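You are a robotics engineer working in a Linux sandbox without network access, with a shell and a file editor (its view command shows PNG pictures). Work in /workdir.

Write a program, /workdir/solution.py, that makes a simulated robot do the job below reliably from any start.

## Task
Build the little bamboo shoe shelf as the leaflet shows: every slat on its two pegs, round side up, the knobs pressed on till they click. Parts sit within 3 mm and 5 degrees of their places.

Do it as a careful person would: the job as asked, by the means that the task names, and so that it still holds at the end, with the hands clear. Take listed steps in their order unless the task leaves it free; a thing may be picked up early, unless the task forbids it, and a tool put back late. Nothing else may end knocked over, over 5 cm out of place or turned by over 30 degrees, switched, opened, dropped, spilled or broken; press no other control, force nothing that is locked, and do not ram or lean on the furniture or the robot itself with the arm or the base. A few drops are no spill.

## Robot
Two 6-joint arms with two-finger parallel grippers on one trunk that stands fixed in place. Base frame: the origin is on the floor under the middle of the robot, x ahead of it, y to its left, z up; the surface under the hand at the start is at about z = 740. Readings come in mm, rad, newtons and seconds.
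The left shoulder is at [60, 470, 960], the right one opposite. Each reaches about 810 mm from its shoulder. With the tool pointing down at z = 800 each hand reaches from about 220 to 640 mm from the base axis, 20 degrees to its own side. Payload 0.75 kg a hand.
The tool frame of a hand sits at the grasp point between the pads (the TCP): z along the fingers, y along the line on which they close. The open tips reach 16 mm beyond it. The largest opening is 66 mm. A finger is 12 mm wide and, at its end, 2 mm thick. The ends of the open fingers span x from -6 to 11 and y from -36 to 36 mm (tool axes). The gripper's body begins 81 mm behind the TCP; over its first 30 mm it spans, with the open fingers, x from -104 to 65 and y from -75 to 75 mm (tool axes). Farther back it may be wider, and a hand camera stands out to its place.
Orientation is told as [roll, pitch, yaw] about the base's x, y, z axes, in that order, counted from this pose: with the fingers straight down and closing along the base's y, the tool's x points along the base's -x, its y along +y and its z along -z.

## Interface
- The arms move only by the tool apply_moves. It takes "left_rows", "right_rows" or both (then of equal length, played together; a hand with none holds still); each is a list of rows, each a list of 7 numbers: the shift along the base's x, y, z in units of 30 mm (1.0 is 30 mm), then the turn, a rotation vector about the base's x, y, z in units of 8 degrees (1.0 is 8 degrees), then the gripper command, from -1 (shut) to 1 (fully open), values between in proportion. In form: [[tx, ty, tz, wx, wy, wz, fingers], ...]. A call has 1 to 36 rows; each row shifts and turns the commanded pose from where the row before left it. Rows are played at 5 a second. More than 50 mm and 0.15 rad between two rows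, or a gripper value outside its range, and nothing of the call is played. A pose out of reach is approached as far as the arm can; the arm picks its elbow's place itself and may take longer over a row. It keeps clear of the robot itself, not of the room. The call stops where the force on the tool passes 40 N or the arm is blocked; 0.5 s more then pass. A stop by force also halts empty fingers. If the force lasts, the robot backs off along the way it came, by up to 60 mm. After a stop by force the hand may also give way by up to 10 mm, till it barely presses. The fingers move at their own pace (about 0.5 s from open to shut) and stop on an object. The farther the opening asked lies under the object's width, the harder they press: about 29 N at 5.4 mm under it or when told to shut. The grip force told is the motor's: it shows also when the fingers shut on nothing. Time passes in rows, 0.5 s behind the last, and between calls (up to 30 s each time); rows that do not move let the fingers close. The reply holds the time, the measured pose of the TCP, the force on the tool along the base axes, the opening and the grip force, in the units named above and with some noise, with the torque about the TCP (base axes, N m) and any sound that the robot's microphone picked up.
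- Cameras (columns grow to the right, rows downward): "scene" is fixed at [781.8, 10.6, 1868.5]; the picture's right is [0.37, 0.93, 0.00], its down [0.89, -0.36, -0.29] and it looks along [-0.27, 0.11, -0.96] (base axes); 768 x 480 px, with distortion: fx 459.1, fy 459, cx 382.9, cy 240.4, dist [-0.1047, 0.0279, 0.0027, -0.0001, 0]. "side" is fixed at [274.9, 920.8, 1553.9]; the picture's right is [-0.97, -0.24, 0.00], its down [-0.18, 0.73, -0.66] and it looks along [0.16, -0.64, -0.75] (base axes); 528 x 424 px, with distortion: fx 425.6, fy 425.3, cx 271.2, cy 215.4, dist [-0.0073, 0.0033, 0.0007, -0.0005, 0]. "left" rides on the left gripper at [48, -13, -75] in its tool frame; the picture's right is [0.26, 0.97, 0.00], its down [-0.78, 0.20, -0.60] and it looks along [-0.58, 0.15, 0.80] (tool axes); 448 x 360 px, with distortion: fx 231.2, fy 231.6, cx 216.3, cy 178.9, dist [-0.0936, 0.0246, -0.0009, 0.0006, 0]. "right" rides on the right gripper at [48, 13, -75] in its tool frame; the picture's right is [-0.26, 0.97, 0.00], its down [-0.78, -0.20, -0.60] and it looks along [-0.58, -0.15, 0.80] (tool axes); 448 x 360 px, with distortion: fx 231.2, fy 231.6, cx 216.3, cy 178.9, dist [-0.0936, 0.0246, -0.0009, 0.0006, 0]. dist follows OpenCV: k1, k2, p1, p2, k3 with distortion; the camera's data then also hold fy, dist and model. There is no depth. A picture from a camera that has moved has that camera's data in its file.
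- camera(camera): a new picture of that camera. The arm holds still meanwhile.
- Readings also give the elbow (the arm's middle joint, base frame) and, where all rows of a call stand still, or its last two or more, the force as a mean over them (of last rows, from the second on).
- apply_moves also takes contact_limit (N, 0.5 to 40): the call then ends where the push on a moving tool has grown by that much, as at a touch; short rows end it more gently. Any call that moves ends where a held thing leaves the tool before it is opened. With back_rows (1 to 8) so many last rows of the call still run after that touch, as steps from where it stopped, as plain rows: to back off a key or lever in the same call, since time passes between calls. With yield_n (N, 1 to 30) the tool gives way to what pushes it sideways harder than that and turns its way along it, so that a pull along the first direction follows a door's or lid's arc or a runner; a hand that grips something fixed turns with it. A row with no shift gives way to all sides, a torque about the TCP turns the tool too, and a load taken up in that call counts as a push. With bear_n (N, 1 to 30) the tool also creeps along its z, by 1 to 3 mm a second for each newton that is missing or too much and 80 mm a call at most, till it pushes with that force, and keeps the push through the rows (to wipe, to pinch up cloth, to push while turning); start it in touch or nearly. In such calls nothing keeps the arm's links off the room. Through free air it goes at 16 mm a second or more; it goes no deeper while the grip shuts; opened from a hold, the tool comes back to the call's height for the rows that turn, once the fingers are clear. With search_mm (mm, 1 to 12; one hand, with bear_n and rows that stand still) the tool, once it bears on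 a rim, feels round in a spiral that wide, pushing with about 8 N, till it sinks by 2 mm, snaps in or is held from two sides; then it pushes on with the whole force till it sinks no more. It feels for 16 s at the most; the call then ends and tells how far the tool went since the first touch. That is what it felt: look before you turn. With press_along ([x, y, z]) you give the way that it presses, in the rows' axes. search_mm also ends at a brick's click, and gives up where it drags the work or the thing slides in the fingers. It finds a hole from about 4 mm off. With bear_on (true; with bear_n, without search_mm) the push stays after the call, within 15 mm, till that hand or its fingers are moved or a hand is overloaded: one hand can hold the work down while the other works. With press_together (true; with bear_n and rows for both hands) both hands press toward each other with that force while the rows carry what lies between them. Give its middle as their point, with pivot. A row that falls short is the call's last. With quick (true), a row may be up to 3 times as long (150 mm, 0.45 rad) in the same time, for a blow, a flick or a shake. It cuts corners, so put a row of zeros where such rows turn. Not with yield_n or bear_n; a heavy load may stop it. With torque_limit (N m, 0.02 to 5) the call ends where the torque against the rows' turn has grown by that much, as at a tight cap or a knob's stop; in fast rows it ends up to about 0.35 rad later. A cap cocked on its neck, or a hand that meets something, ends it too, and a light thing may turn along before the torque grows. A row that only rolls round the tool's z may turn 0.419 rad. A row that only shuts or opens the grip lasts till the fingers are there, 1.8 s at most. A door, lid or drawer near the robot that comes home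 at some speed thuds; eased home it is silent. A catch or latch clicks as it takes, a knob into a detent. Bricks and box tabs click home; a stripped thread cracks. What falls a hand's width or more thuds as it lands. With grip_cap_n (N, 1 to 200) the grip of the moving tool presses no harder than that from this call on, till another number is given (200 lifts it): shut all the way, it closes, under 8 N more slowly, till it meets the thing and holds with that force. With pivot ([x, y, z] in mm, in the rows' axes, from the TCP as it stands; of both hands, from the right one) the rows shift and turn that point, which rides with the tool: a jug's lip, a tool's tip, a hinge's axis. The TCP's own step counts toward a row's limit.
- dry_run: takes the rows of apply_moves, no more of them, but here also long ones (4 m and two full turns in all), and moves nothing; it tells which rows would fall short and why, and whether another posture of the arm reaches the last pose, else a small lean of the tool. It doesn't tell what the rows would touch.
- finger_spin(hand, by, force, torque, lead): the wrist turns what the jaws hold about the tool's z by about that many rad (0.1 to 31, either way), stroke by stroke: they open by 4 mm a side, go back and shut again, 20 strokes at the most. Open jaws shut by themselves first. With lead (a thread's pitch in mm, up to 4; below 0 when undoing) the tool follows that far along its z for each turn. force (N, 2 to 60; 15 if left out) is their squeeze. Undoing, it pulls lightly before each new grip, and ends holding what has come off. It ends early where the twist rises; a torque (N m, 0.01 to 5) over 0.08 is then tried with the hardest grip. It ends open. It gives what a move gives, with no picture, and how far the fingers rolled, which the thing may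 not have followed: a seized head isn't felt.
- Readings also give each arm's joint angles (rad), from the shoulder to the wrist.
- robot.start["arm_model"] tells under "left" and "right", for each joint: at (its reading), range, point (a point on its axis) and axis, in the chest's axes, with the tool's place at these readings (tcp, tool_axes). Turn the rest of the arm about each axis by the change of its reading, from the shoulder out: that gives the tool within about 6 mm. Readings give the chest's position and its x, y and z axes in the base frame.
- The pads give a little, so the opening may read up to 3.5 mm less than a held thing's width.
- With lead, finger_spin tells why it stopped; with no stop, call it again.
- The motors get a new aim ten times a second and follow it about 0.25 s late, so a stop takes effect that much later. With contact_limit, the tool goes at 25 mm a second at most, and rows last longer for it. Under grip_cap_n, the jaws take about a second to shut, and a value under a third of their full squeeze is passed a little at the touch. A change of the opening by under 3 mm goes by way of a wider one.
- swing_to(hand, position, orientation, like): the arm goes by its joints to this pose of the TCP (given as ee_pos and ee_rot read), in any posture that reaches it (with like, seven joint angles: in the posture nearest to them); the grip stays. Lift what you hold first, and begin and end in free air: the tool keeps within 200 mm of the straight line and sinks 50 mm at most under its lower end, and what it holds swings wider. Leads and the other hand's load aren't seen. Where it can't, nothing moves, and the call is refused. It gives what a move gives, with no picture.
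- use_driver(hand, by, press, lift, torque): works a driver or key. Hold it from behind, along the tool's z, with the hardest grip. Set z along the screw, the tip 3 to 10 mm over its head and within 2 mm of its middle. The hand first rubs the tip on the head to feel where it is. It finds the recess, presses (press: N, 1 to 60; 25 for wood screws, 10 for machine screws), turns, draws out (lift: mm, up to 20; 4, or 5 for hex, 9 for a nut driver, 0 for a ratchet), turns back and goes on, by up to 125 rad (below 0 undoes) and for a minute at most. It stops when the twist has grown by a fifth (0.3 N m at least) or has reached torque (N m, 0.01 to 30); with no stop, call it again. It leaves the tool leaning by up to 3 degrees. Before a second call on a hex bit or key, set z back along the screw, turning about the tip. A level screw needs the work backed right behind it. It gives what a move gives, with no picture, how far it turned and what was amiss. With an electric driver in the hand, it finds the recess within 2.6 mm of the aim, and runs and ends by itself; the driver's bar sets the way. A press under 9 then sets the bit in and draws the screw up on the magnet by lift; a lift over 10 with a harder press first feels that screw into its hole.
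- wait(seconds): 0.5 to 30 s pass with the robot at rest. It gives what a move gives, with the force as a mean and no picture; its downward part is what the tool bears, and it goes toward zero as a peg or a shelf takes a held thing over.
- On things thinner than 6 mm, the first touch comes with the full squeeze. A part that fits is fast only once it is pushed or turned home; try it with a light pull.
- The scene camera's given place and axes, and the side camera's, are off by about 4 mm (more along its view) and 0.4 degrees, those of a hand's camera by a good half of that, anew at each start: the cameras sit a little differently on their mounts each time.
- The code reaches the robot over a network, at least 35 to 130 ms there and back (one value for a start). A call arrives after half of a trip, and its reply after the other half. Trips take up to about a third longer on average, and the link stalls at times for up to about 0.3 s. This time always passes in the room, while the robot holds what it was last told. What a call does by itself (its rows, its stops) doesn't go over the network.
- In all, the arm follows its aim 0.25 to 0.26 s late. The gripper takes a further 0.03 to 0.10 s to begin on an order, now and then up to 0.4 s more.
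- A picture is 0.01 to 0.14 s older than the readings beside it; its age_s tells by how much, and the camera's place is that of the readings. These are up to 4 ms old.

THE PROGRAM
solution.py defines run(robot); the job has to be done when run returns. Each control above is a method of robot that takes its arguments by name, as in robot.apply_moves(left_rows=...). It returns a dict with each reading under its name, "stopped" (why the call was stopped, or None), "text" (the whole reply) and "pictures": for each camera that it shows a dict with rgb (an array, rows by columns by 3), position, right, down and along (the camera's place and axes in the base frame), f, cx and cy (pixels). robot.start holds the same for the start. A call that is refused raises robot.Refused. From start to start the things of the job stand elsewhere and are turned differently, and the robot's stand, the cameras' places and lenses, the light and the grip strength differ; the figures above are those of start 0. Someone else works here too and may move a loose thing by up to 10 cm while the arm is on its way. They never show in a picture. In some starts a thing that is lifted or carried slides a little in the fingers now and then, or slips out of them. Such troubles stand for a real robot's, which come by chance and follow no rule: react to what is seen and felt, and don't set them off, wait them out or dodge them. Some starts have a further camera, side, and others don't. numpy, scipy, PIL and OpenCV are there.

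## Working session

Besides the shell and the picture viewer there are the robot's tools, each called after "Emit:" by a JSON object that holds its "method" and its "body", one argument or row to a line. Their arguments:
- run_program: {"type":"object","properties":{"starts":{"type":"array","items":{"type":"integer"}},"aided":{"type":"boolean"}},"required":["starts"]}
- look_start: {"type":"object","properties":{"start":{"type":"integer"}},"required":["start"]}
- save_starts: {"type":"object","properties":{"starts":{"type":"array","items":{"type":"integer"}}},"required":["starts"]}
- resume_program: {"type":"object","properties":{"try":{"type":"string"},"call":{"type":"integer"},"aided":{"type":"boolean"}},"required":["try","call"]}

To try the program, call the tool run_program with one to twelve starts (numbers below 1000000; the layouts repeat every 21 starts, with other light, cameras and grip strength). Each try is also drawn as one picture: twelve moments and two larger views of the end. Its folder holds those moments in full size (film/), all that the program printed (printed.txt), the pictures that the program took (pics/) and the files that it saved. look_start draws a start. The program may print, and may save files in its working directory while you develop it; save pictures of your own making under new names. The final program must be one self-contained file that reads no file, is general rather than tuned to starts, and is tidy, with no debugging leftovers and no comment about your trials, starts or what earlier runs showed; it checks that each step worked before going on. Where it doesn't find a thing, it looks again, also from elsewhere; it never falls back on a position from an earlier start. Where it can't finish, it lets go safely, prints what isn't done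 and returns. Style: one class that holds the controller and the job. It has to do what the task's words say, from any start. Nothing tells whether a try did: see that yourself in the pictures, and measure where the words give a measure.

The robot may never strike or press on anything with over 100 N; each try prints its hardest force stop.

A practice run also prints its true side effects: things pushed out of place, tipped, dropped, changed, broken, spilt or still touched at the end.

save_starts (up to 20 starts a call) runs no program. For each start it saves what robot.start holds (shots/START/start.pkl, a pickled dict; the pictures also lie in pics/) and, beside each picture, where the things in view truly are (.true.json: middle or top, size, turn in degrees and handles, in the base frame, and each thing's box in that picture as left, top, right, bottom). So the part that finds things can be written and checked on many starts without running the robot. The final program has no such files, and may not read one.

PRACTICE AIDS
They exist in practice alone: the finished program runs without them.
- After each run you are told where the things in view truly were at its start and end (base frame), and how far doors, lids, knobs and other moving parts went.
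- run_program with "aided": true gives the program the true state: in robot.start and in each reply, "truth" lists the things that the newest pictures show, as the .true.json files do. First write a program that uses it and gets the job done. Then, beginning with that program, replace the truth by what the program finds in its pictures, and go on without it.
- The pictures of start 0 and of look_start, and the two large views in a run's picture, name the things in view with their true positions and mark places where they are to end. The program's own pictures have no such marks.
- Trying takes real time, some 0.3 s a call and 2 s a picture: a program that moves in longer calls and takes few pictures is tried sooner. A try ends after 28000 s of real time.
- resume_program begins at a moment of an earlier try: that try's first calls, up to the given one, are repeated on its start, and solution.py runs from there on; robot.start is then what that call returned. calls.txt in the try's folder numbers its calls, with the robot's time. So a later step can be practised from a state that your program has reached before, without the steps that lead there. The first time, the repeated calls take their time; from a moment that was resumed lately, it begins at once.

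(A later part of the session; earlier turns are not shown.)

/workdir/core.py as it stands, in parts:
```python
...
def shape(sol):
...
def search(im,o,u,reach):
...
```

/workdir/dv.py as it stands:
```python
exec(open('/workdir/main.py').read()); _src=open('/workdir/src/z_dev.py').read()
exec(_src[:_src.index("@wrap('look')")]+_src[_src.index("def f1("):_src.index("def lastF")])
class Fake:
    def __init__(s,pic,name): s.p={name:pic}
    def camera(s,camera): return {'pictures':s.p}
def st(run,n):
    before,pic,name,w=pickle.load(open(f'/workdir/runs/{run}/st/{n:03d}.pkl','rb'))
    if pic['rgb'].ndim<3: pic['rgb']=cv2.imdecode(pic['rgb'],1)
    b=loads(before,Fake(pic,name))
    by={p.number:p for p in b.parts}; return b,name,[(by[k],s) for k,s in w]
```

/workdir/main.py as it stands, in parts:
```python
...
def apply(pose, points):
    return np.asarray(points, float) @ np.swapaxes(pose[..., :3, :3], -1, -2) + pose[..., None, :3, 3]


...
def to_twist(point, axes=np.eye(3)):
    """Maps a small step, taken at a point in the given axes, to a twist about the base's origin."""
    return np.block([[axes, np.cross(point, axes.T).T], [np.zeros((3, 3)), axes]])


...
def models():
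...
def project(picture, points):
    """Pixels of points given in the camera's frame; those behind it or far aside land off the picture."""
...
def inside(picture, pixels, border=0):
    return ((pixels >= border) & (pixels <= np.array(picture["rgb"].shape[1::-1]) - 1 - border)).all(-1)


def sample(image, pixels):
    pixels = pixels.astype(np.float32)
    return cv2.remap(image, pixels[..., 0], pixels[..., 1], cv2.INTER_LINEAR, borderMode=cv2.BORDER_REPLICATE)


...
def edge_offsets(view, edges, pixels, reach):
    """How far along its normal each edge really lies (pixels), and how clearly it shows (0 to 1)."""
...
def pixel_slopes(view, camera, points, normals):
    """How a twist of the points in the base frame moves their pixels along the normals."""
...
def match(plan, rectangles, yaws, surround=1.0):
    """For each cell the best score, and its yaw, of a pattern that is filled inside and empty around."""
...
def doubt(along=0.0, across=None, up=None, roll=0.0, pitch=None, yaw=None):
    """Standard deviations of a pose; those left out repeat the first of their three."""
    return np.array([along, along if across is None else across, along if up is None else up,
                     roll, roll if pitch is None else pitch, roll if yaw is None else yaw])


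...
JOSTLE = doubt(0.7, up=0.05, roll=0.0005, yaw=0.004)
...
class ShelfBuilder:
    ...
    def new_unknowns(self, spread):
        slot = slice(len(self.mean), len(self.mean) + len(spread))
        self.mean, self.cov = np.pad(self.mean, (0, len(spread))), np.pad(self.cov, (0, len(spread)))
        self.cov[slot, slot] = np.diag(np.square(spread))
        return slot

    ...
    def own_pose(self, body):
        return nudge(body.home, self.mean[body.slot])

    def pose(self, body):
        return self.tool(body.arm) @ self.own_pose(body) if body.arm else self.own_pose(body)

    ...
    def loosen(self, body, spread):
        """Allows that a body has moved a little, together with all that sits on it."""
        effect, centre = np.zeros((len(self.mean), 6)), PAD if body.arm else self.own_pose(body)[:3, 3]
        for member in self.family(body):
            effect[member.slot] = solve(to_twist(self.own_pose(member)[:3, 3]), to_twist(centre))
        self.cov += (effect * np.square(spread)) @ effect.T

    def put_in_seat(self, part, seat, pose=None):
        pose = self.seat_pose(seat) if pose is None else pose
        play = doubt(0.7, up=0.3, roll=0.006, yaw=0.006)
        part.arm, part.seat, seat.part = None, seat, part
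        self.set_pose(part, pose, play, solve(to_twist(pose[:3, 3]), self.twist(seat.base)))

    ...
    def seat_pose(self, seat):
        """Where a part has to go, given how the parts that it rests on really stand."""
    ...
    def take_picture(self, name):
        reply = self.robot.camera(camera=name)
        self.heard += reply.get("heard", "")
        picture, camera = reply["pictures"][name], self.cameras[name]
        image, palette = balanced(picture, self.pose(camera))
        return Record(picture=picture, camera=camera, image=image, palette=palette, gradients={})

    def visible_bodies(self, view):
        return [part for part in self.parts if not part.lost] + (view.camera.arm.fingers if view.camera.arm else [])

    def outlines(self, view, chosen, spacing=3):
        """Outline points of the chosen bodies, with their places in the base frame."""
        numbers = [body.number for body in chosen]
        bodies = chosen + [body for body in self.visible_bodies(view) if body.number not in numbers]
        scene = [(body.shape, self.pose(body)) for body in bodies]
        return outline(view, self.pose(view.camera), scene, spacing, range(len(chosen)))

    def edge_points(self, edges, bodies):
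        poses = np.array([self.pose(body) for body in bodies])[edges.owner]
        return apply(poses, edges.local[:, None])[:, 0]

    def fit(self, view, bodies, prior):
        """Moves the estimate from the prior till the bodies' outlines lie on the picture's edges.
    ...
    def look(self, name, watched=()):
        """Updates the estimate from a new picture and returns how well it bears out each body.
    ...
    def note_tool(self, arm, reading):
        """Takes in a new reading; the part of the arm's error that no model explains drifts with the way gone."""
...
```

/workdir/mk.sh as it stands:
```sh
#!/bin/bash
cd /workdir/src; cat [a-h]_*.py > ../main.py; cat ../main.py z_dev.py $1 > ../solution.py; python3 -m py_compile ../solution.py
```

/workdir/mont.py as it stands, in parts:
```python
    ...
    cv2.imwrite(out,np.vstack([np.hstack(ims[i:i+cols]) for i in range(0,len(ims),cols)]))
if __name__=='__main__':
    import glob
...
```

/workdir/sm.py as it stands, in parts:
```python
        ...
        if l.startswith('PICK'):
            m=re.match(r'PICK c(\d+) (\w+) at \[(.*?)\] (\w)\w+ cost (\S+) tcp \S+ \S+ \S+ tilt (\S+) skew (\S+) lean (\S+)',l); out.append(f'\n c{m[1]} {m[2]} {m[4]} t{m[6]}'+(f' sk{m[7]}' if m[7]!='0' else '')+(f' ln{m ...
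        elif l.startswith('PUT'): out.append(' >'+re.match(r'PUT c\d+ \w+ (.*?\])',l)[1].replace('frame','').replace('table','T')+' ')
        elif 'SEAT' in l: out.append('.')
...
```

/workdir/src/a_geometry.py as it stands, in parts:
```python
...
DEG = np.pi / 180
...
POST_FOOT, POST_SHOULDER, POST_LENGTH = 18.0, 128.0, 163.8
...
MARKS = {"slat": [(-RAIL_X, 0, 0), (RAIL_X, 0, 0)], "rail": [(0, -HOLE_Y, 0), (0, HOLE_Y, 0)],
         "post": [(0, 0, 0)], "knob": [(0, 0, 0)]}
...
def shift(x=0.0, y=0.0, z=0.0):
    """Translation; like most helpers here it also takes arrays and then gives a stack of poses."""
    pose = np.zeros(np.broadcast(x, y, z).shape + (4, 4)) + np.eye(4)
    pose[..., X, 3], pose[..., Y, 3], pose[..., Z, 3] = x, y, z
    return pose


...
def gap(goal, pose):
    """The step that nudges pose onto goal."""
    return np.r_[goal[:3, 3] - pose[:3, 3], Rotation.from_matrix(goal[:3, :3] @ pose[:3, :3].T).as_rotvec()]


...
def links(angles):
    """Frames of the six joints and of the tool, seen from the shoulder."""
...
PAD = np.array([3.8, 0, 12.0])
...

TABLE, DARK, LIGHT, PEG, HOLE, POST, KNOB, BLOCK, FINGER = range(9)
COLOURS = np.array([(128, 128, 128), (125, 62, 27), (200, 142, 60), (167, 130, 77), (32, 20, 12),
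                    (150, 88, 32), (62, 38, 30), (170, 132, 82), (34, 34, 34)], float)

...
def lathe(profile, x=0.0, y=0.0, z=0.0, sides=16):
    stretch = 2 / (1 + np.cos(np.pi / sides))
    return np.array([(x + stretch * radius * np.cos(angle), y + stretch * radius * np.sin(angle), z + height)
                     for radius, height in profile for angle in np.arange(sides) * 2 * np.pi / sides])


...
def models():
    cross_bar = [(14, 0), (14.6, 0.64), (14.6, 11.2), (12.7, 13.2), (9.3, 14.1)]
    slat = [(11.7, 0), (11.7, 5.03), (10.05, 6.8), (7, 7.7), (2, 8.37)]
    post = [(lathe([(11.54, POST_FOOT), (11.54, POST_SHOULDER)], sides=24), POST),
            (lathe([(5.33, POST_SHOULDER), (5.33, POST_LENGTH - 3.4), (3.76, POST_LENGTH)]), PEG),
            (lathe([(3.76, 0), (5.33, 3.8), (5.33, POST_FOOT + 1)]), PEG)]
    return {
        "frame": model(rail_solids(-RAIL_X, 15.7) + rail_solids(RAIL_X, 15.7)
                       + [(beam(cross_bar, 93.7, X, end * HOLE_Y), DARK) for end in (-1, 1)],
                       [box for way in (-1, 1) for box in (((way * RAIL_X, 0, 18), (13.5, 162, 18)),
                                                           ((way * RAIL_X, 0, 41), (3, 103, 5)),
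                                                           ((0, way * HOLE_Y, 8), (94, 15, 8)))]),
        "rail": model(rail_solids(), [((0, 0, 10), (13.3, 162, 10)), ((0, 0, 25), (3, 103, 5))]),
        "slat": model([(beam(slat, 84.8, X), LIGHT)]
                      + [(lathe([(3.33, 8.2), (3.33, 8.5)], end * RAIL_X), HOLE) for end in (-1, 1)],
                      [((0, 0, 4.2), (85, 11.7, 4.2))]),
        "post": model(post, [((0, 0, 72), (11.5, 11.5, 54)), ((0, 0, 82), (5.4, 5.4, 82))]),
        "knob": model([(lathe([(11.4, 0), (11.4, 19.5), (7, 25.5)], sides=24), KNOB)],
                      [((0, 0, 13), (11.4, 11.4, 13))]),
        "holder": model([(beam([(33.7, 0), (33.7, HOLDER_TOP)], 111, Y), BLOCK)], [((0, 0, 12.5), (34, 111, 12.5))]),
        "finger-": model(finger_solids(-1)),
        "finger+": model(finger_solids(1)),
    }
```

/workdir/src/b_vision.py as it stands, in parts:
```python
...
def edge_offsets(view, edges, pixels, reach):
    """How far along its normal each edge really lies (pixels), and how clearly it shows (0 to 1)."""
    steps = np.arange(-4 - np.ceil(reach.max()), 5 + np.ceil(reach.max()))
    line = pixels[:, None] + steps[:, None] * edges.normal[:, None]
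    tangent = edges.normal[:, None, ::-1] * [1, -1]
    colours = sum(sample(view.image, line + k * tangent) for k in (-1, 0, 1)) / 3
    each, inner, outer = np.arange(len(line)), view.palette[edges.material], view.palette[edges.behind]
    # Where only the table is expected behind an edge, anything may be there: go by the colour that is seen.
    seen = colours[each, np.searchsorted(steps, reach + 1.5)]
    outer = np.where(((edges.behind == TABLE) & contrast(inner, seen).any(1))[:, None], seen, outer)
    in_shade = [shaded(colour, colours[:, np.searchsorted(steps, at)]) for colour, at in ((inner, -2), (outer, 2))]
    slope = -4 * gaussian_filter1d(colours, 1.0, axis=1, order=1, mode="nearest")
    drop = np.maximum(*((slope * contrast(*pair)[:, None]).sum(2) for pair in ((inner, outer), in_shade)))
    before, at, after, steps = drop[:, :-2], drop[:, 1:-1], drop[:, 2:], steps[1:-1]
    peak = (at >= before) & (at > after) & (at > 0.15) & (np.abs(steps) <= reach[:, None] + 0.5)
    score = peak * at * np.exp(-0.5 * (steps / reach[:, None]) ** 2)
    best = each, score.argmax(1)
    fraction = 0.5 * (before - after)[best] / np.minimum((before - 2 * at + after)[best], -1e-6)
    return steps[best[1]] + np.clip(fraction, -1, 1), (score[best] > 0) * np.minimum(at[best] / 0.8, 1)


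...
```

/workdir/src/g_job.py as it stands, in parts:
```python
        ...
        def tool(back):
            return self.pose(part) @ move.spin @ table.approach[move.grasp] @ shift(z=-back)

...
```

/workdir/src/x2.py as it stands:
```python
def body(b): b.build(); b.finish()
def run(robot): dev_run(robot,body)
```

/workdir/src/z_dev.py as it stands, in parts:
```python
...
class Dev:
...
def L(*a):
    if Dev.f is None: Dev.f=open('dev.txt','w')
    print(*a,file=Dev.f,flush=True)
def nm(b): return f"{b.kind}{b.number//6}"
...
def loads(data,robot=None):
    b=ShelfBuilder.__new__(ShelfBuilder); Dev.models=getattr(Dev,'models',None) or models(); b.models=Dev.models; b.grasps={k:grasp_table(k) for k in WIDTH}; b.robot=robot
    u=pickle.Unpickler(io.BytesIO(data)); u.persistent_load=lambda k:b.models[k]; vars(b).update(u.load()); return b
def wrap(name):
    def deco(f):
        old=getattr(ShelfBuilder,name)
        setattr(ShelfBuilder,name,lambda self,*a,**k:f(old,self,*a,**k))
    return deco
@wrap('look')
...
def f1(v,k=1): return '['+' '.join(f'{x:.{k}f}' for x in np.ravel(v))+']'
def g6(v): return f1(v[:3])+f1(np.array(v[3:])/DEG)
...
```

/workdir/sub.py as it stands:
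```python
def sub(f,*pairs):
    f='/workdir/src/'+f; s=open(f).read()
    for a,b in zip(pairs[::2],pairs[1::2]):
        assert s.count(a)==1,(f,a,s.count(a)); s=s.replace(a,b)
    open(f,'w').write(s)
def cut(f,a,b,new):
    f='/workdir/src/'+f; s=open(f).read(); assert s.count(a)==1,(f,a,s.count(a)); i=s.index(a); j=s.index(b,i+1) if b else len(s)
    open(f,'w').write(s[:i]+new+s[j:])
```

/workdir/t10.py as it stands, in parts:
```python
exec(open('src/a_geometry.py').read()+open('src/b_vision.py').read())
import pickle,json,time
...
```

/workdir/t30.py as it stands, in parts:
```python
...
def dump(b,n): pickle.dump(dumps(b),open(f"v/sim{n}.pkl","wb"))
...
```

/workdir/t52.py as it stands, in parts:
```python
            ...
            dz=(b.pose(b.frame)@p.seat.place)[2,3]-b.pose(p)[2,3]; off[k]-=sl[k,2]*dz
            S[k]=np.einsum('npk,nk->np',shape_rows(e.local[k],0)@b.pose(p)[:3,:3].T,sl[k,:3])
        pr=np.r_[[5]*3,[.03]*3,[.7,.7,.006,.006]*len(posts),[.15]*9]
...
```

View /workdir/v/a.png

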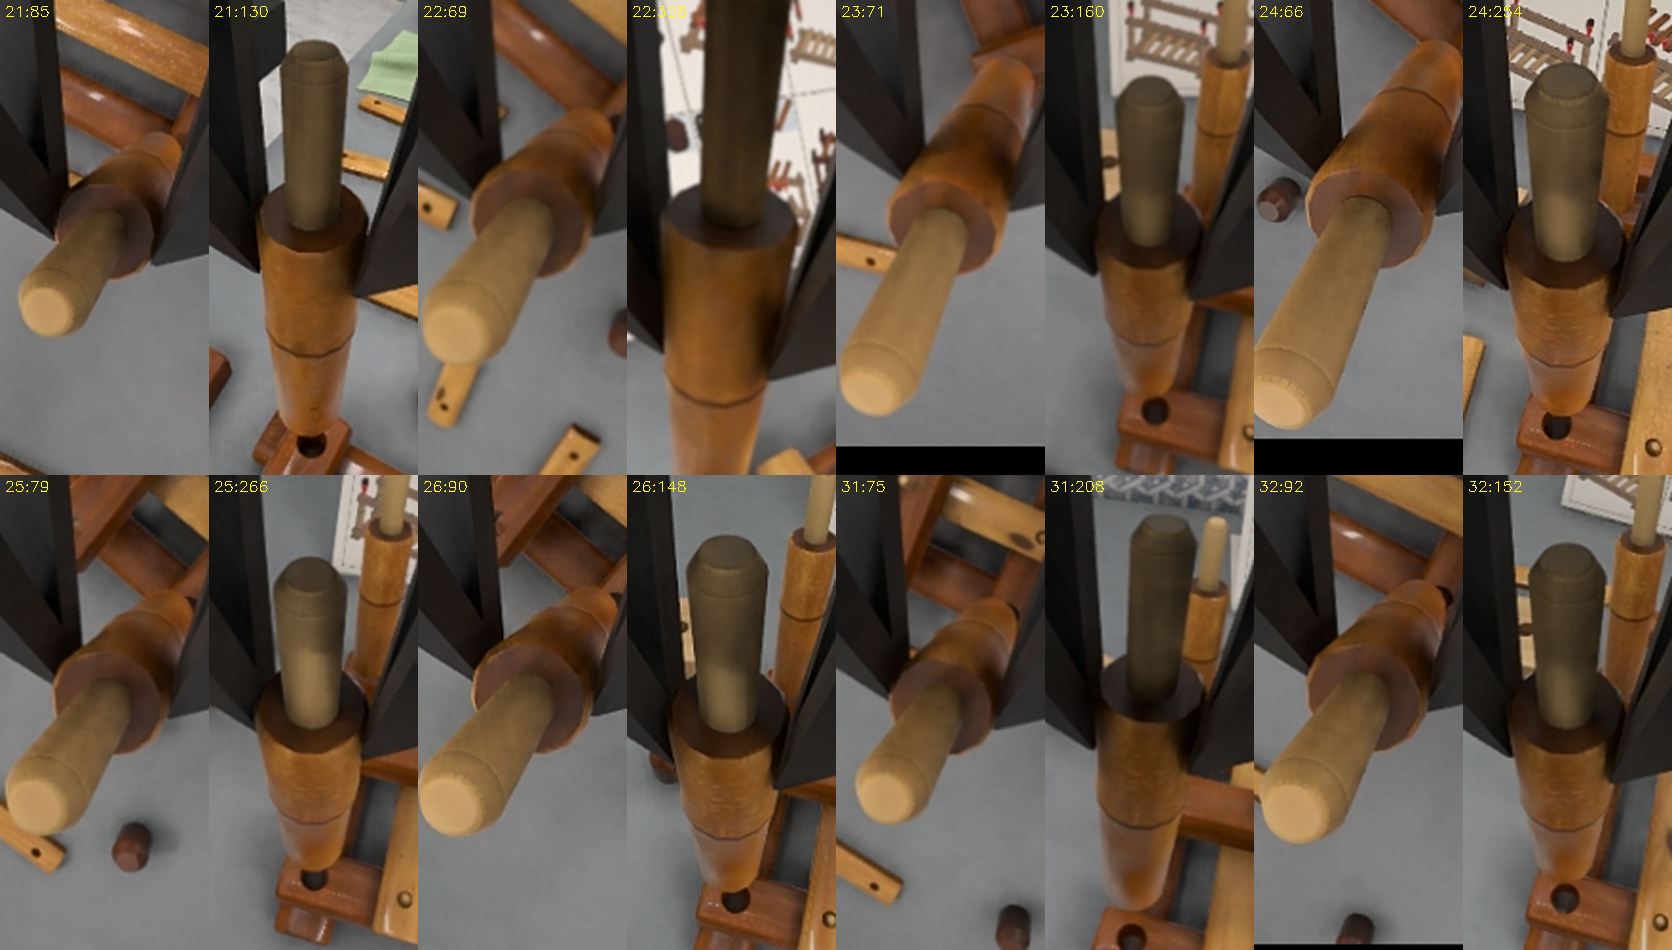

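```bash
cd /workdir; export OMP_NUM_THREADS=1; cat > t55.py <<'E'
exec(open('/workdir/dv.py').read())
import re
strips=[]
for run in sys.argv[1:]:
    res={}
    for l in open(f'runs/{run}/dev.txt'):
        m=re.match(r'  look#(\d+) c\d+ (left|right) agree (\S+)',l)
        if not m or float(m[3])<.85 or int(m[1])<60 or int(m[1])%3: continue
        b,name,w=st(run,int(m[1])); 
        if any(s.part for s in b.steps[3]): break
        C=b.pose(b.cameras[name])
        posts=[s.part for s in b.steps[1] if s.part and norm(b.pose(s.part)[:3,3]+[0,0,80]-C[:3,3])<260 and norm(b.pose(s.part)[:2,3]-C[:2,3])>110]
        if not posts: continue
        v=b.take_picture(name); b.fit(v,b.visible_bodies(v),b.mean); C=b.pose(v.camera)
        for p in posts:
            P=b.pose(p); P[2,3]=(b.pose(b.frame)@p.seat.place)[2,3]; e=apply(inv(P),[C[:3,3]])[0]; a=np.arctan2(e[1],e[0])+np.linspace(-.5,.5,7)
            z=np.arange(10,135,.25); pts=np.stack([11.8*np.cos(a)[None]+0*z[:,None],11.8*np.sin(a)[None]+0*z[:,None],z[:,None]+0*a],-1)
            px=project(v.picture,apply(inv(C)@P,pts))
            if not inside(v.picture,px).all(): continue
            col=sample(v.image,px).mean(1); g=np.log(col.sum(1)); d=gaussian_filter1d(g,4,order=2)*16; k=(z>35)&(z<112)
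            if col[k,0].min()>60 and (col[k,0]>1.6*col[k,2]).all(): res.setdefault(nm(p),[]).append(z[k][d[k].argmax()]); strips.append(col)
    print(run,{k:(np.median(v),len(v)) for k,v in res.items()},flush=True)
im=np.clip(np.array(strips),0,255).astype(np.uint8).transpose(1,0,2)[::-1,:,::-1]
cv2.imwrite('v/a.png',cv2.resize(im,None,fx=8,fy=1.5,interpolation=cv2.INTER_NEAREST))
E
python3 t55.py 017_start2{1,3,6,7,9} 017_start30
```

```text
017_start21 {'post27': (np.float64(91.375), 2)}
017_start23 {'post27': (np.float64(87.0), 1), 'post28': (np.float64(45.5), 1)}
017_start26 {'post25': (np.float64(87.25), 2), 'post27': (np.float64(65.25), 2), 'post28': (np.float64(111.0), 1)}
017_start27 {'post25': (np.float64(87.125), 4), 'post27': (np.float64(91.75), 4), 'post28': (np.float64(87.0), 1)}
017_start29 {'post27': (np.float64(82.0), 2), 'post26': (np.float64(87.0), 1)}
017_start30 {'post25': (np.float64(86.75), 4), 'post27': (np.float64(86.875), 2)}
```

View /workdir/v/a.png

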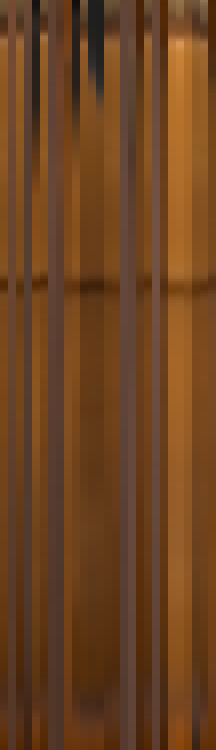

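```bash
cd /workdir; cp -r src src_bak3; cat > e.py <<'E'
from sub import *
sub('a_geometry.py',
"TABLE, DARK, LIGHT, PEG, HOLE, POST, KNOB, BLOCK, FINGER = range(9)","TABLE, DARK, LIGHT, PEG, HOLE, POST, KNOB, BLOCK, FINGER, LINE = range(10)",
"(170, 132, 82), (34, 34, 34)], float)","(170, 132, 82), (34, 34, 34), (32, 20, 12)], float)")
cut('a_geometry.py',"    post = [(lathe([(11.54","    return {",'''    post = [(lathe([(11.7, POST_FOOT), (11.7, POST_SHOULDER - 0.6)], sides=24), POST),
            (lathe([(11.2, POST_SHOULDER - 0.1), (11.2, POST_SHOULDER)], sides=24), KNOB),
            (lathe([(11.9, 86.95), (11.9, 87.05)], sides=24), LINE),
            (lathe([(5.45, POST_SHOULDER), (5.45, POST_LENGTH - 3.4), (3.85, POST_LENGTH)]), PEG),
            (lathe([(3.76, 0), (5.33, 3.8), (5.33, POST_FOOT + 1)]), PEG)]
''')
sub('b_vision.py',
"    before, at, after, steps = drop","""    lines = edges.material == LINE
    drop[lines] = 8 * gaussian_filter1d(np.log(colours[lines].sum(2) + 20), 1.0, axis=1, order=2, mode="nearest")
    before, at, after, steps = drop""")
sub('z_dev.py',"vars(b).update(u.load()); return b","""vars(b).update(u.load())
    for c in b.cameras.values():
        old=c.swell; n=old.stop-old.start
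        if n<len(COLOURS):
            c.swell=b.new_unknowns([.12]*len(COLOURS)); i=np.arange(len(b.mean)); i[c.swell.start:c.swell.start+n]=np.arange(old.start,old.stop); b.mean=b.mean[i]; b.cov=b.cov[np.ix_(i,i)]
    return b""")
E
python3 e.py; ./mk.sh x2.py; cat > hold.py <<'E'
exec(open('/workdir/dv.py').read())
import re
def holds(run,kind):
    """(part name, seat name, [(look, after_contact, seat_z)], outcome look)"""
    out=[]; cur=None
    for l in open(f'/workdir/runs/{run}/dev.txt'):
        if l.startswith('PICK'):
            cur=Record(name=l.split()[2],tilt=int(re.search(r'tilt (\S+)',l)[1]),looks=[],held=False,seat=None,contact=None,ok=None,call=l.split()[1]); 
            if cur.name.startswith(kind): out.append(cur)
        elif cur is None: continue
        elif l.startswith('   opening 0 ') and not cur.looks: cur.held=True
        elif l.startswith('   opening') and cur.held: cur.held=False
        elif l.startswith('PUT') and cur.seat is None: cur.seat=re.match(r'PUT c\d+ \w+ (.*?\])',l)[1]
        elif 'SEAT' in l: cur.contact=l.strip()
        elif l.startswith('TROUBLE'):
            if cur.ok is None: cur.ok=l.strip()
            cur.held=False
        elif l.startswith('  look#') and cur.held and 'scene' not in l: cur.looks.append((int(re.match(r'  look#(\d+)',l)[1]),cur.contact)); cur.contact=None
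    return out
def replay(run,h,maxn=99,each=None):
    b=None
    for k,(n,contact) in enumerate(h.looks[:maxn]):
        s,name,w=st(run,n)
        if b is None: b=s; arm=b.cameras[name].arm; part=arm.load
        else:
            sa=s.cameras[name].arm; b.robot=s.robot; b.note_tool(arm,sa.shoulder@links(sa.angles)[-1]); arm.opening=sa.opening
            for f,g in zip(arm.fingers,sa.fingers): f.home=g.home
            if contact:
                b.loosen(b.frame,JOSTLE); b.loosen(part,doubt(0.5, 0.2, roll=0.01, pitch=0.03)); b.cov[arm.wander, arm.wander] += np.diag(np.square(doubt(1.5, roll=0.005)))
            b.loosen(part, doubt(0.3, 0.15, roll=0.003, pitch=0.006))
        by={p.number:p for p in b.parts}; a=b.own_pose(part); c=inv(a)@shift(*PAD)
        v=b.look(name,[(by[p.number],sp) for p,sp in w]); mv=gap(b.own_pose(part)@c,shift(*PAD))
        seats=[s for s in b.seats if s.kind==part.kind and h.seat and s.name[0]+f1(s.name[1:],0)==h.seat]; err=None
        if seats:
            P=b.pose(part); S=b.seat_pose(seats[0]); M=MARKS[part.kind]
            err=min((apply(P,M)-apply(S,M[::d]) for d in (1,-1)),key=norm)@b.tool(arm)[:3,:3][:,:] if 0 else min((apply(P,M)-apply(S,M[::d]) for d in (1,-1)),key=norm)
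            ty=b.tool(arm)[:3,1]*[1,1,0]; ty/=norm(ty); err=err@np.array([np.cross(ty,[0,0,1]),ty,[0,0,1]]).T
        yield Record(b=b,v=v,n=n,contact=contact,mv=mv,err=err,sup=v.support.get(part.number),part=part,arm=arm)
if __name__=='__main__':
    kind=sys.argv[1]; mx=int(sys.argv[2])
    for run in sys.argv[3:]:
        for h in holds(run,kind):
            if not h.looks: continue
            o=[]
            for r in replay(run,h,mx):
                big=norm(r.mv[:3])>1.3 or norm(r.mv[3:])>1.3*DEG
                o.append((f'{r.sup.score*100:.0f}' if r.sup else '-')+(f'#{r.n}'+g6(r.mv) if big else '')+(' C'+f1(r.err) if r.contact and r.err is not None else ''))
            print(run[-2:],h.call,h.name,h.tilt,h.seat,' '.join(o),'|',(h.ok or 'ok')[8:40] or 'ok',flush=True)
E
export OMP_NUM_THREADS=1; (timeout 560 python3 hold.py post 9 017_start2{1,2,3,4} > o1.txt &  timeout 560 python3 hold.py post 9 017_start2{6,7,8} 017_start32 > o2.txt; wait); cat o1.txt o2.txt | cut -c1-260
```

```text
21 c257 post25 -46 frame[68 -145 18] 61#84[-8.5 0.1 6.7][0.0 -0.2 -0.1] 61 62 63 62#88[-0.2 0.1 0.1][0.3 -2.1 0.0] C[1.1 0.9 -0.7] | ok
21 c284 post26 10 frame[-68 -145 18] 64#92[-0.5 0.2 1.4][-0.4 0.9 0.2] 68 66 68 66#96[0.0 0.1 -0.1][-0.2 1.4 0.1] C[-2.0 -0.4 -0.3] | ok
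21 c309 post27 0 frame[68 145 18] 67#100[-0.7 0.1 1.7][-0.2 0.4 -0.1] 65 67 71 70#104[-0.1 0.0 0.0][-0.1 1.3 -0.1] C[2.8 0.8 17.5] 65 68 65 C[-1.2 0.0 -0.6] | ok
21 c341 post28 0 frame[-68 145 18] 60#111[-0.6 0.1 1.8][-0.9 0.2 -0.0] 60 56 55 58 C[-1.4 -1.0 0.4] | 365 a post hasn't gone home
21 c369 post28 10 frame[-68 145 18] 55 59 57 60 58 C[-1.3 -0.3 -0.0] | 391 a post hasn't gone home
21 c395 post28 10 frame[-68 145 18] 72#129[-1.0 0.0 1.6][0.7 -0.8 -0.2] 70 68 68 65#133[-0.0 0.0 0.0][0.0 1.3 0.2] C[-1.3 -0.0 -0.1] | ok
22 c206 post25 -46 frame[68 -145 18] 62#68[0.5 0.1 2.1][-0.2 -0.3 -0.4] 59 55 50 52 C[-2.7 1.1 17.8] 55 56 54#75[0.0 0.0 -0.1][0.2 -1.5 -0.2] C[-1.2 0.3 16.7] 55 | 283 a post won't go into its pla
22 c527 post26 -46 frame[68 -145 18] 52#181[0.6 0.2 1.9][-0.1 -0.1 -0.1] 59 57 57 55 C[-2.8 1.3 17.7] 58 58 54 C[-3.8 1.6 17.7] 56 | 610 a post won't go into its pla
22 c845 post27 -46 frame[68 -145 18] 57#293[0.3 0.3 2.6][-0.3 -0.5 -0.4] 62 56 59 57 C[-2.5 1.5 17.8] 59 58 60 C[-3.6 2.1 17.8] 59 | ok
22 c922 post28 19 frame[-68 -145 18] 60 62 62 65 67 C[-1.2 -0.0 -0.2] | ok
22 c946 post26 12 frame[68 145 18] 57 60 60 61 57 C[4.4 -0.1 17.6] 62 63 65 C[-1.1 0.2 -0.2] | ok
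23 c218 post25 -56 frame[68 -145 18] 67#70[-0.3 0.0 1.7][-0.3 -0.9 -0.5] 67 67 65 67 C[-3.9 2.3 18.1] 68 67 67#77[0.0 -0.0 -0.1][0.2 -1.7 0.6] C[0.0 0.2 16.3] 68 | 312 a post won't go into its pla
23 c359 post26 -46 frame[-68 -145 18] 61#116[0.2 0.0 2.2][0.1 -0.0 -0.2] 58 56 54 59#120[-0.1 -0.0 -0.1][-0.0 -1.4 0.2] C[1.6 0.7 0.1] | ok
23 c386 post27 0 frame[68 145 18] 65#124[-0.8 -0.0 1.5][0.3 0.8 0.0] 51 53 50 52 C[1.4 0.0 19.7] 54 54 51#131[0.1 0.0 -0.6][0.3 -2.3 -0.1] C[0.8 -0.9 20.2] 47 | 434 a post hasn't gone home
23 c439 post27 10 frame[68 145 18] 63#142[-1.2 0.1 1.0][-0.8 -0.6 0.1] 68 65 66 65#146[0.1 -0.1 -0.4][0.8 1.2 -0.2] C[4.0 1.4 17.5] 67 70 67 66 C[4.1 1.6 17.6] | ok
23 c488 post28 0 frame[-68 145 18] 62#159[-1.0 0.0 2.7][-0.0 0.7 0.0] 59 60 62 58#163[-0.2 0.1 0.4][0.0 1.3 -0.0] C[-1.9 0.0 -0.7] | ok
24 c192 post25 -56 frame[68 -145 18] 68#65[0.2 0.0 2.3][0.3 -1.3 0.4] 70 72 71 73 70 C[-2.9 3.8 17.5] 69 71 72 C[-1.1 0.2 17.4] | 309 a post won't go into its pla
24 c338 post26 -46 frame[-68 -145 18] 58#110[0.2 0.3 2.2][0.5 -0.2 0.3] 52 52 51 51 51 C[-2.0 0.6 17.1] 49 52 52 | 434 a post won't go into its pla
24 c569 post26 -56 frame[-68 -145 18] 62#185[0.0 0.2 2.8][0.1 -0.5 -0.3] 62#186[-1.7 0.0 1.0][0.8 0.6 0.2] 64 64 64#189[0.0 0.0 0.0][0.1 -1.4 -0.2] C[1.9 0.1 14.4] 60 61 59 C[-4.3 0.9 18.4] 61 | 654 a post hasn't gone home
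24 c659 post26 -46 frame[-68 -145 18] 60#213[2.0 0.0 2.0][-0.5 0.2 -0.6] 53 53 54 54#217[-0.1 -0.0 0.1][-0.1 -2.0 0.1] C[1.1 0.4 0.9] | 686 a post hasn't gone home
24 c691 post26 0 frame[-68 -145 18] 68#222[-1.5 0.2 1.7][0.6 -1.0 -0.0] 72 68 66 58#226[-0.4 0.1 0.1][-1.1 -2.5 0.8] C[2.8 0.0 18.3] 61 64 57#229[-0.1 0.1 -0.3][-0.2 -3.2 -0.1] C[3.9 -0.7 18.5] 58 | ok
24 c758 post27 10 frame[68 145 18] 60#245[-1.7 0.1 2.4][1.7 1.3 -0.2] 56 57 61 60 C[-2.1 0.5 0.1] | ok
24 c785 post28 0 frame[-68 145 18] 67#253[-0.8 0.1 2.4][-0.4 0.3 0.0] 59 53 56 58#257[-0.1 0.0 0.1][-0.6 2.0 0.2] C[1.1 -0.3 18.4] 56 52 53 52 | 837 a post isn't where it was
26 c292 post25 -46 frame[68 -145 18] 66#89[-0.3 0.0 1.4][0.3 -0.2 0.3] 67 68 68 68 C[-3.3 0.8 18.2] 70 69 68 C[-3.1 -0.4 18.1] 66 | 374 a post won't go into its pla
26 c394 post26 19 frame[-68 -145 18] 70#124[-0.5 0.1 0.8][0.1 1.4 -0.3] 68#125[1.2 0.0 3.3][-0.2 -0.1 -0.4] 66 67 69 73 C[-1.2 -0.4 -0.5] | ok
26 c425 post27 0 frame[68 145 18] 68 71 72 70 71#137[0.1 0.0 -0.4][-0.6 2.5 0.1] C[0.9 0.7 18.0] 72 71 71 C[2.6 -0.3 17.8] 69 | ok
26 c468 post28 0 frame[-68 145 18] 71 57 62 60 58 C[-1.7 -0.5 0.7] | ok
27 c226 post25 -46 frame[68 -145 18] 59#72[0.2 0.1 2.3][0.0 -0.3 -0.1] 62 62 62 64 63 C[-2.6 -0.1 17.8] 63 64 65 C[-2.3 0.9 17.7] | ok
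27 c316 post26 19 frame[-68 -145 18] 67#101[-1.2 0.1 2.0][0.6 1.4 -0.2] 75 72 71 72 72#106[0.0 0.0 -0.2][-0.3 1.4 -0.1] C[1.5 1.8 17.3] 73 73 70#109[-0.0 0.0 -0.1][-0.0 1.4 -0.1] C[-1.5 0.8 -0.5] | 355 a post hasn't gone home
27 c360 post26 24 frame[-68 -145 18] 61#114[-1.6 -0.1 6.7][0.1 2.4 0.3] 62 63 63 63 C[2.3 2.5 18.3] 62 66 66 C[-1.8 -0.7 0.6] | ok
27 c392 post27 0 frame[68 145 18] 64#125[-0.7 0.2 1.9][-0.7 0.7 -0.0] 67 70 69 70#129[-0.0 0.0 -0.0][0.3 1.4 0.0] C[-2.0 -0.0 -1.1] | ok
27 c418 post28 0 frame[-68 145 18] 62#133[-0.4 0.0 2.3][0.1 0.5 0.1] 57 57 51 48 C[-2.0 -0.5 -0.3] | 443 a post hasn't gone home
27 c447 post28 0 frame[-68 145 18] 70#142[-1.5 0.0 0.5][-0.0 -0.7 0.1] 70 67 68 67#146[-0.1 0.0 -0.1][-0.8 -1.2 -0.1] C[1.7 0.4 17.5] 66 67 66#149[-0.1 0.0 -0.2][-1.0 -0.9 0.0] C[1.3 -0.7 17.4] 68 | ok
28 c187 post25 -46 frame[68 -145 18] 63#63[-0.1 0.1 2.4][-0.5 -0.6 -0.2] 66 65 66 65#67[-0.2 0.0 -0.0][0.1 -2.8 0.2] C[0.7 0.4 -0.0] | ok
28 c215 post26 19 frame[-68 -145 18] 67#71[-1.5 0.2 1.9][-0.7 1.3 0.1] 64 67 68 69 C[-1.5 -0.3 -0.1] | 238 a post hasn't gone home
28 c243 post26 19 frame[-68 -145 18] 70#80[-1.5 0.1 1.0][0.5 -1.1 -0.2] 69 71 72 72#84[-0.0 0.0 -0.1][-0.2 1.3 -0.0] C[-1.6 1.3 -0.1] | 269 a post hasn't gone home
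28 c274 post26 10 frame[-68 -145 18] 59#89[0.3 0.0 -0.1][-0.2 1.3 0.2] 58 61 60 57 C[-2.5 -0.1 -0.2] | ok
28 c297 post27 0 frame[68 145 18] 69#97[-0.8 0.1 2.0][0.2 0.8 0.1] 66 66 68 63 C[0.4 0.4 17.0] 67 66 66#104[0.0 0.0 -0.1][-0.2 1.6 0.1] C[2.5 -0.3 17.0] 65 | ok
28 c353 post28 0 frame[-68 145 18] 64 50 53 57 56 57 57#121[0.3 0.0 -0.7][-0.7 5.1 0.2] C[6.5 5.2 18.9] 56 54 | 396 a post isn't where it was
32 c294 post25 -46 frame[68 -145 18] 63#91[-0.3 0.3 2.3][-0.9 -0.5 -0.8] 66 64 64 65#95[-0.1 -0.0 0.1][0.6 -1.3 0.2] C[0.6 -0.3 -0.4] | ok
32 c323 post26 19 frame[-68 -145 18] 66 69 70 70 72 C[-1.0 0.6 -0.7] | 348 a post hasn't gone home
32 c353 post26 19 frame[-68 -145 18] 64 66 66 65 69#112[0.0 -0.0 -0.2][0.1 1.6 -0.1] C[1.8 -0.3 17.4] 67 69 71 73 C[-2.0 1.0 -0.5] | ok
32 c397 post27 0 frame[68 145 18] 66#120[-0.4 0.1 2.1][-0.4 0.5 0.1] 65 68 65 64 67#125[-0.1 0.1 0.1][-0.2 1.8 -0.1] C[2.2 0.6 17.4] 67 66 67 C[0.4 1.0 17.4] | ok
32 c494 post28 0 frame[-68 145 18] 65#151[-0.7 0.1 2.0][-0.6 0.3 -0.0] 56 59 53 52 61 55#157[0.1 -0.1 -0.7][-0.8 1.4 0.1] C[-5.2 -2.2 18.6] 52 51 | 567 a post isn't where it was
```

```bash
cd /workdir; cat > t56.py <<'E'
exec(open('/workdir/hold.py').read().split("if __name__")[0])
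names='rlow rtop zbot zrim zdisc rdisc zring rring rten ztip rtip zcham zbase'.split()
def shape_rows(L,mat):
    r=np.hypot(L[:,0],L[:,1]); z=L[:,2]; rad=np.c_[L[:,:2]/r[:,None],0*z]; up=np.array([0,0,1.])+0*rad
    body=mat==POST; ten=(mat==PEG)&(z>100); disc=mat==KNOB; ring=mat==LINE; t=(z-18)/110
    P=Dev.models['post'].solids; zr=P[0].corners[:,2].max(); zs=np.unique(P[3].corners[:,2])
    D=[(rad,body*(1-t)),(rad,body*t),(up,body&(z<P[0].corners[:,2].min()+.05)),(up,body&(z>zr-.05)),(up,disc),(rad,disc),(up,ring),(rad,ring),(rad,ten*np.clip((zs[2]-z)/(zs[2]-zs[1]),0,1)),(up,ten&(z>zs[2]-.05)),(rad,ten*np.clip((z-zs[1])/(zs[2]-zs[1]),0,1)),(up,ten&(abs(z-zs[1])<.05)),(up,ten&(z<zs[0]+.05))]
    return np.stack([a*np.asarray(w,float)[:,None] for a,w in D],1)
out=[]
def entry(b,v,posts,tag,seatz=None):
    bodies=posts+[b.frame]+[s.part for s in b.steps[0]]; C=b.pose(v.camera)
    e=b.outlines(v,bodies); P=b.edge_points(e,bodies); pix,sl=pixel_slopes(v,C,P,e.normal)
    off,cl=edge_offsets(v,e,pix,np.maximum(3,1.2*e.scale))
    n=len(COLOURS); J=np.c_[sl@to_twist(C[:3,3]),np.zeros((len(pix),6*len(posts))),np.eye(n)[e.material]-np.eye(n)[e.behind]]; S=np.zeros((len(pix),len(names))); pr=[5]*3+[.03]*3
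    for i,p in enumerate(posts):
        k=e.owner==i; Pp=b.pose(p); J[k,6+6*i:12+6*i]=sl[k]@to_twist(Pp[:3,3])
        seat=min(b.steps[1],key=lambda s:norm(b.seat_pose(s)[:2,3]-Pp[:2,3])); d=b.seat_pose(seat)[:3,3]-Pp[:3,3]
        if tag=='top': d[:2]=0; d[2]+=18; pr+=[4,4,.3,.05,.05,1e-6]
        else: pr+=[.7,.7,.3]+([.05,.05] if p.arm else [.006,.006])+[1e-6]
        off[k]-=sl[k,:3]@d
        S[k]=np.einsum('npk,nk->np',shape_rows(e.local[k],e.material[k])@Pp[:3,:3].T,sl[k,:3])
    out.append((J,S,off,cl/np.maximum(1,e.scale/3)**2,np.r_[pr,[.15]*n],tag))
for run in sys.argv[2:]:
    for h in holds(run,'post'):
        if not h.looks or not (h.seat or '').startswith('frame'): continue
        zs=[float(re.findall(r'-?\d+\.\d',c)[2]) if c else None for n,c in h.looks]
        if not any(z is not None and z<4 for z in zs[:10]): continue
        for r in replay(run,h,10):
            if r.contact and r.err is not None and r.err[0,2]<2.5 and r.sup and r.b.frame.number in r.v.support: entry(r.b,r.v,[r.part],'in%d'%np.sign(h.tilt+1))
    for l in open(f'runs/{run}/dev.txt'):
        m=re.match(r'  look#(\d+) c\d+ (left|right) agree (\S+)',l)
        if not m or float(m[3])<.85 or int(m[1])<60 or int(m[1])%3: continue
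        b,name,w=st(run,int(m[1])); C=b.pose(b.cameras[name])
        if any(s.part for s in b.steps[2]): break
        posts=[s.part for s in b.steps[1] if s.part and norm(b.pose(s.part)[:3,3]+[0,0,128]-C[:3,3])<260]
        if not posts or (b.cameras[name].arm.load and b.cameras[name].arm.load.kind=='rail'): continue
        for p in posts: b.put_in_seat(p,p.seat,b.pose(b.frame)@p.seat.place)
        v=b.take_picture(name); bodies=posts+[b.frame]+[s.part for s in b.steps[0]]; prior=b.mean
        b.fit(v,bodies,prior); cov,sup=b.fit(v,bodies,prior)
        if b.frame.number in sup and sup[b.frame.number].points>60: entry(b,v,posts,'stand')
pickle.dump(out,open(sys.argv[1],'wb')); print(len(out))
E
cat > t57.py <<'E'
import pickle,sys,numpy as np
names='rlow rtop zbot zrim zdisc rdisc zring rring rten ztip rtip zcham zbase'.split(); N=len(names)
D=sum([pickle.load(open(f,'rb')) for f in sys.argv[1:]],[])
def run(data,s=None):
    fix=s is not None; s=np.zeros(N) if s is None else s; X=[np.zeros(d[0].shape[1]) for d in data]
    for it in range(14):
        H=np.eye(N)*1.; g=np.zeros(N); keep=[]
        for (J,S,o,w,pr,tag),x in zip(data,X):
            W=w/(1+((o-J@x-S@s)*np.sqrt(w)/(3 if it<3 else .6))**2)/.5
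            A=(J.T*W)@J+np.diag(pr**-2); B=(J.T*W)@S; a=(J.T*W)@o; Ai=np.linalg.inv(A)
            H+=(S.T*W)@S-B.T@Ai@B; g+=(S.T*W)@o-B.T@Ai@a; keep.append((Ai,a,B))
        if not fix: s=np.linalg.solve(H,g)
        X=[Ai@(a-B@s) for Ai,a,B in keep]
    return s,H,X
for tags in (['stand'],['in1'],['in-1'],['in1','in-1'],['stand','in1','in-1']):
    data=[d for d in D if d[5] in tags]; s,H,X=run(data)
    print(tags,len(data),' '.join(f'{n}:{v:.2f}({e:.2f})' for n,v,e in zip(names,s,np.sqrt(np.diag(np.linalg.inv(H))))))
E
export OMP_NUM_THREADS=1; (timeout 570 python3 t56.py p1.pkl 017_start2{1,3,4,6} 015_start{11,13,15,17,19} &  timeout 570 python3 t56.py p2.pkl 017_start2{7,8,9} 017_start3{0,2} 015_start{12,14,16,18,20}; wait); python3 t57.py p1.pkl p2.pkl
```

```text
Traceback (most recent call last):
  File "/workdir/t56.py", line 33, in <module>
    b,name,w=st(run,int(m[1])); C=b.pose(b.cameras[name])
             ~~^^^^^^^^^^^^^^^
  File "<string>", line 7, in st
FileNotFoundError: [Errno 2] No such file or directory: '/workdir/runs/015_start11/st/072.pkl'
Traceback (most recent call last):
  File "/workdir/t56.py", line 38, in <module>
    v=b.take_picture(name); bodies=posts+[b.frame]+[s.part for s in b.steps[0]]; prior=b.mean
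  File "<string>", line 716, in take_picture
AttributeError: 'ShelfBuilder' object has no attribute 'heard'
Traceback (most recent call last):
  File "/workdir/t57.py", line 3, in <module>
    D=sum([pickle.load(open(f,'rb')) for f in sys.argv[1:]],[])
                       ~~~~^^^^^^^^
FileNotFoundError: [Errno 2] No such file or directory: 'p1.pkl'
```

```bash
cd /workdir; df -h . | tail -1; du -sh runs; export OMP_NUM_THREADS=1; (timeout 570 python3 t56.py p1.pkl 017_start2{1,3,4,5,6} 017_start31 &  timeout 570 python3 t56.py p2.pkl 017_start2{2,7,8,9} 017_start3{0,2}; wait); python3 t57.py p1.pkl p2.pkl
```

```text
/dev/vda        252G   11G   71G  13% /
8.6G	runs
83
83
['stand'] 129 rlow:0.08(0.04) rtop:0.13(0.03) zbot:0.00(1.00) zrim:-1.48(0.13) zdisc:-0.66(0.09) rdisc:0.07(0.03) zring:-0.01(0.12) rring:0.02(0.06) rten:0.01(0.02) ztip:-0.17(0.08) rtip:-0.13(0.08) zcham:-0.12(0.19) zbase:0.68(0.10)
['in1'] 32 rlow:0.34(0.06) rtop:0.09(0.04) zbot:0.00(1.00) zrim:-1.05(0.13) zdisc:-0.30(0.13) rdisc:-0.38(0.04) zring:0.13(0.22) rring:0.37(0.06) rten:-0.02(0.02) ztip:-0.31(0.05) rtip:-0.27(0.05) zcham:0.01(0.21) zbase:0.01(0.14)
['in-1'] 5 rlow:0.67(0.33) rtop:0.19(0.08) zbot:0.00(1.00) zrim:-1.41(0.30) zdisc:0.63(0.27) rdisc:-0.26(0.07) zring:-0.54(0.87) rring:0.10(0.21) rten:-0.01(0.04) ztip:-0.13(0.11) rtip:-0.19(0.12) zcham:0.05(0.27) zbase:0.62(0.43)
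['in1', 'in-1'] 37 rlow:0.35(0.05) rtop:0.10(0.03) zbot:0.00(1.00) zrim:-1.08(0.12) zdisc:-0.22(0.12) rdisc:-0.36(0.03) zring:0.19(0.20) rring:0.37(0.05) rten:-0.02(0.02) ztip:-0.28(0.04) rtip:-0.27(0.04) zcham:-0.05(0.16) zbase:0.07(0.13)
['stand', 'in1', 'in-1'] 166 rlow:0.17(0.03) rtop:0.12(0.02) zbot:0.00(1.00) zrim:-1.21(0.07) zdisc:-0.30(0.06) rdisc:-0.32(0.02) zring:0.13(0.09) rring:0.27(0.04) rten:-0.01(0.01) ztip:-0.27(0.04) rtip:-0.24(0.04) zcham:-0.15(0.12) zbase:0.43(0.08)
```

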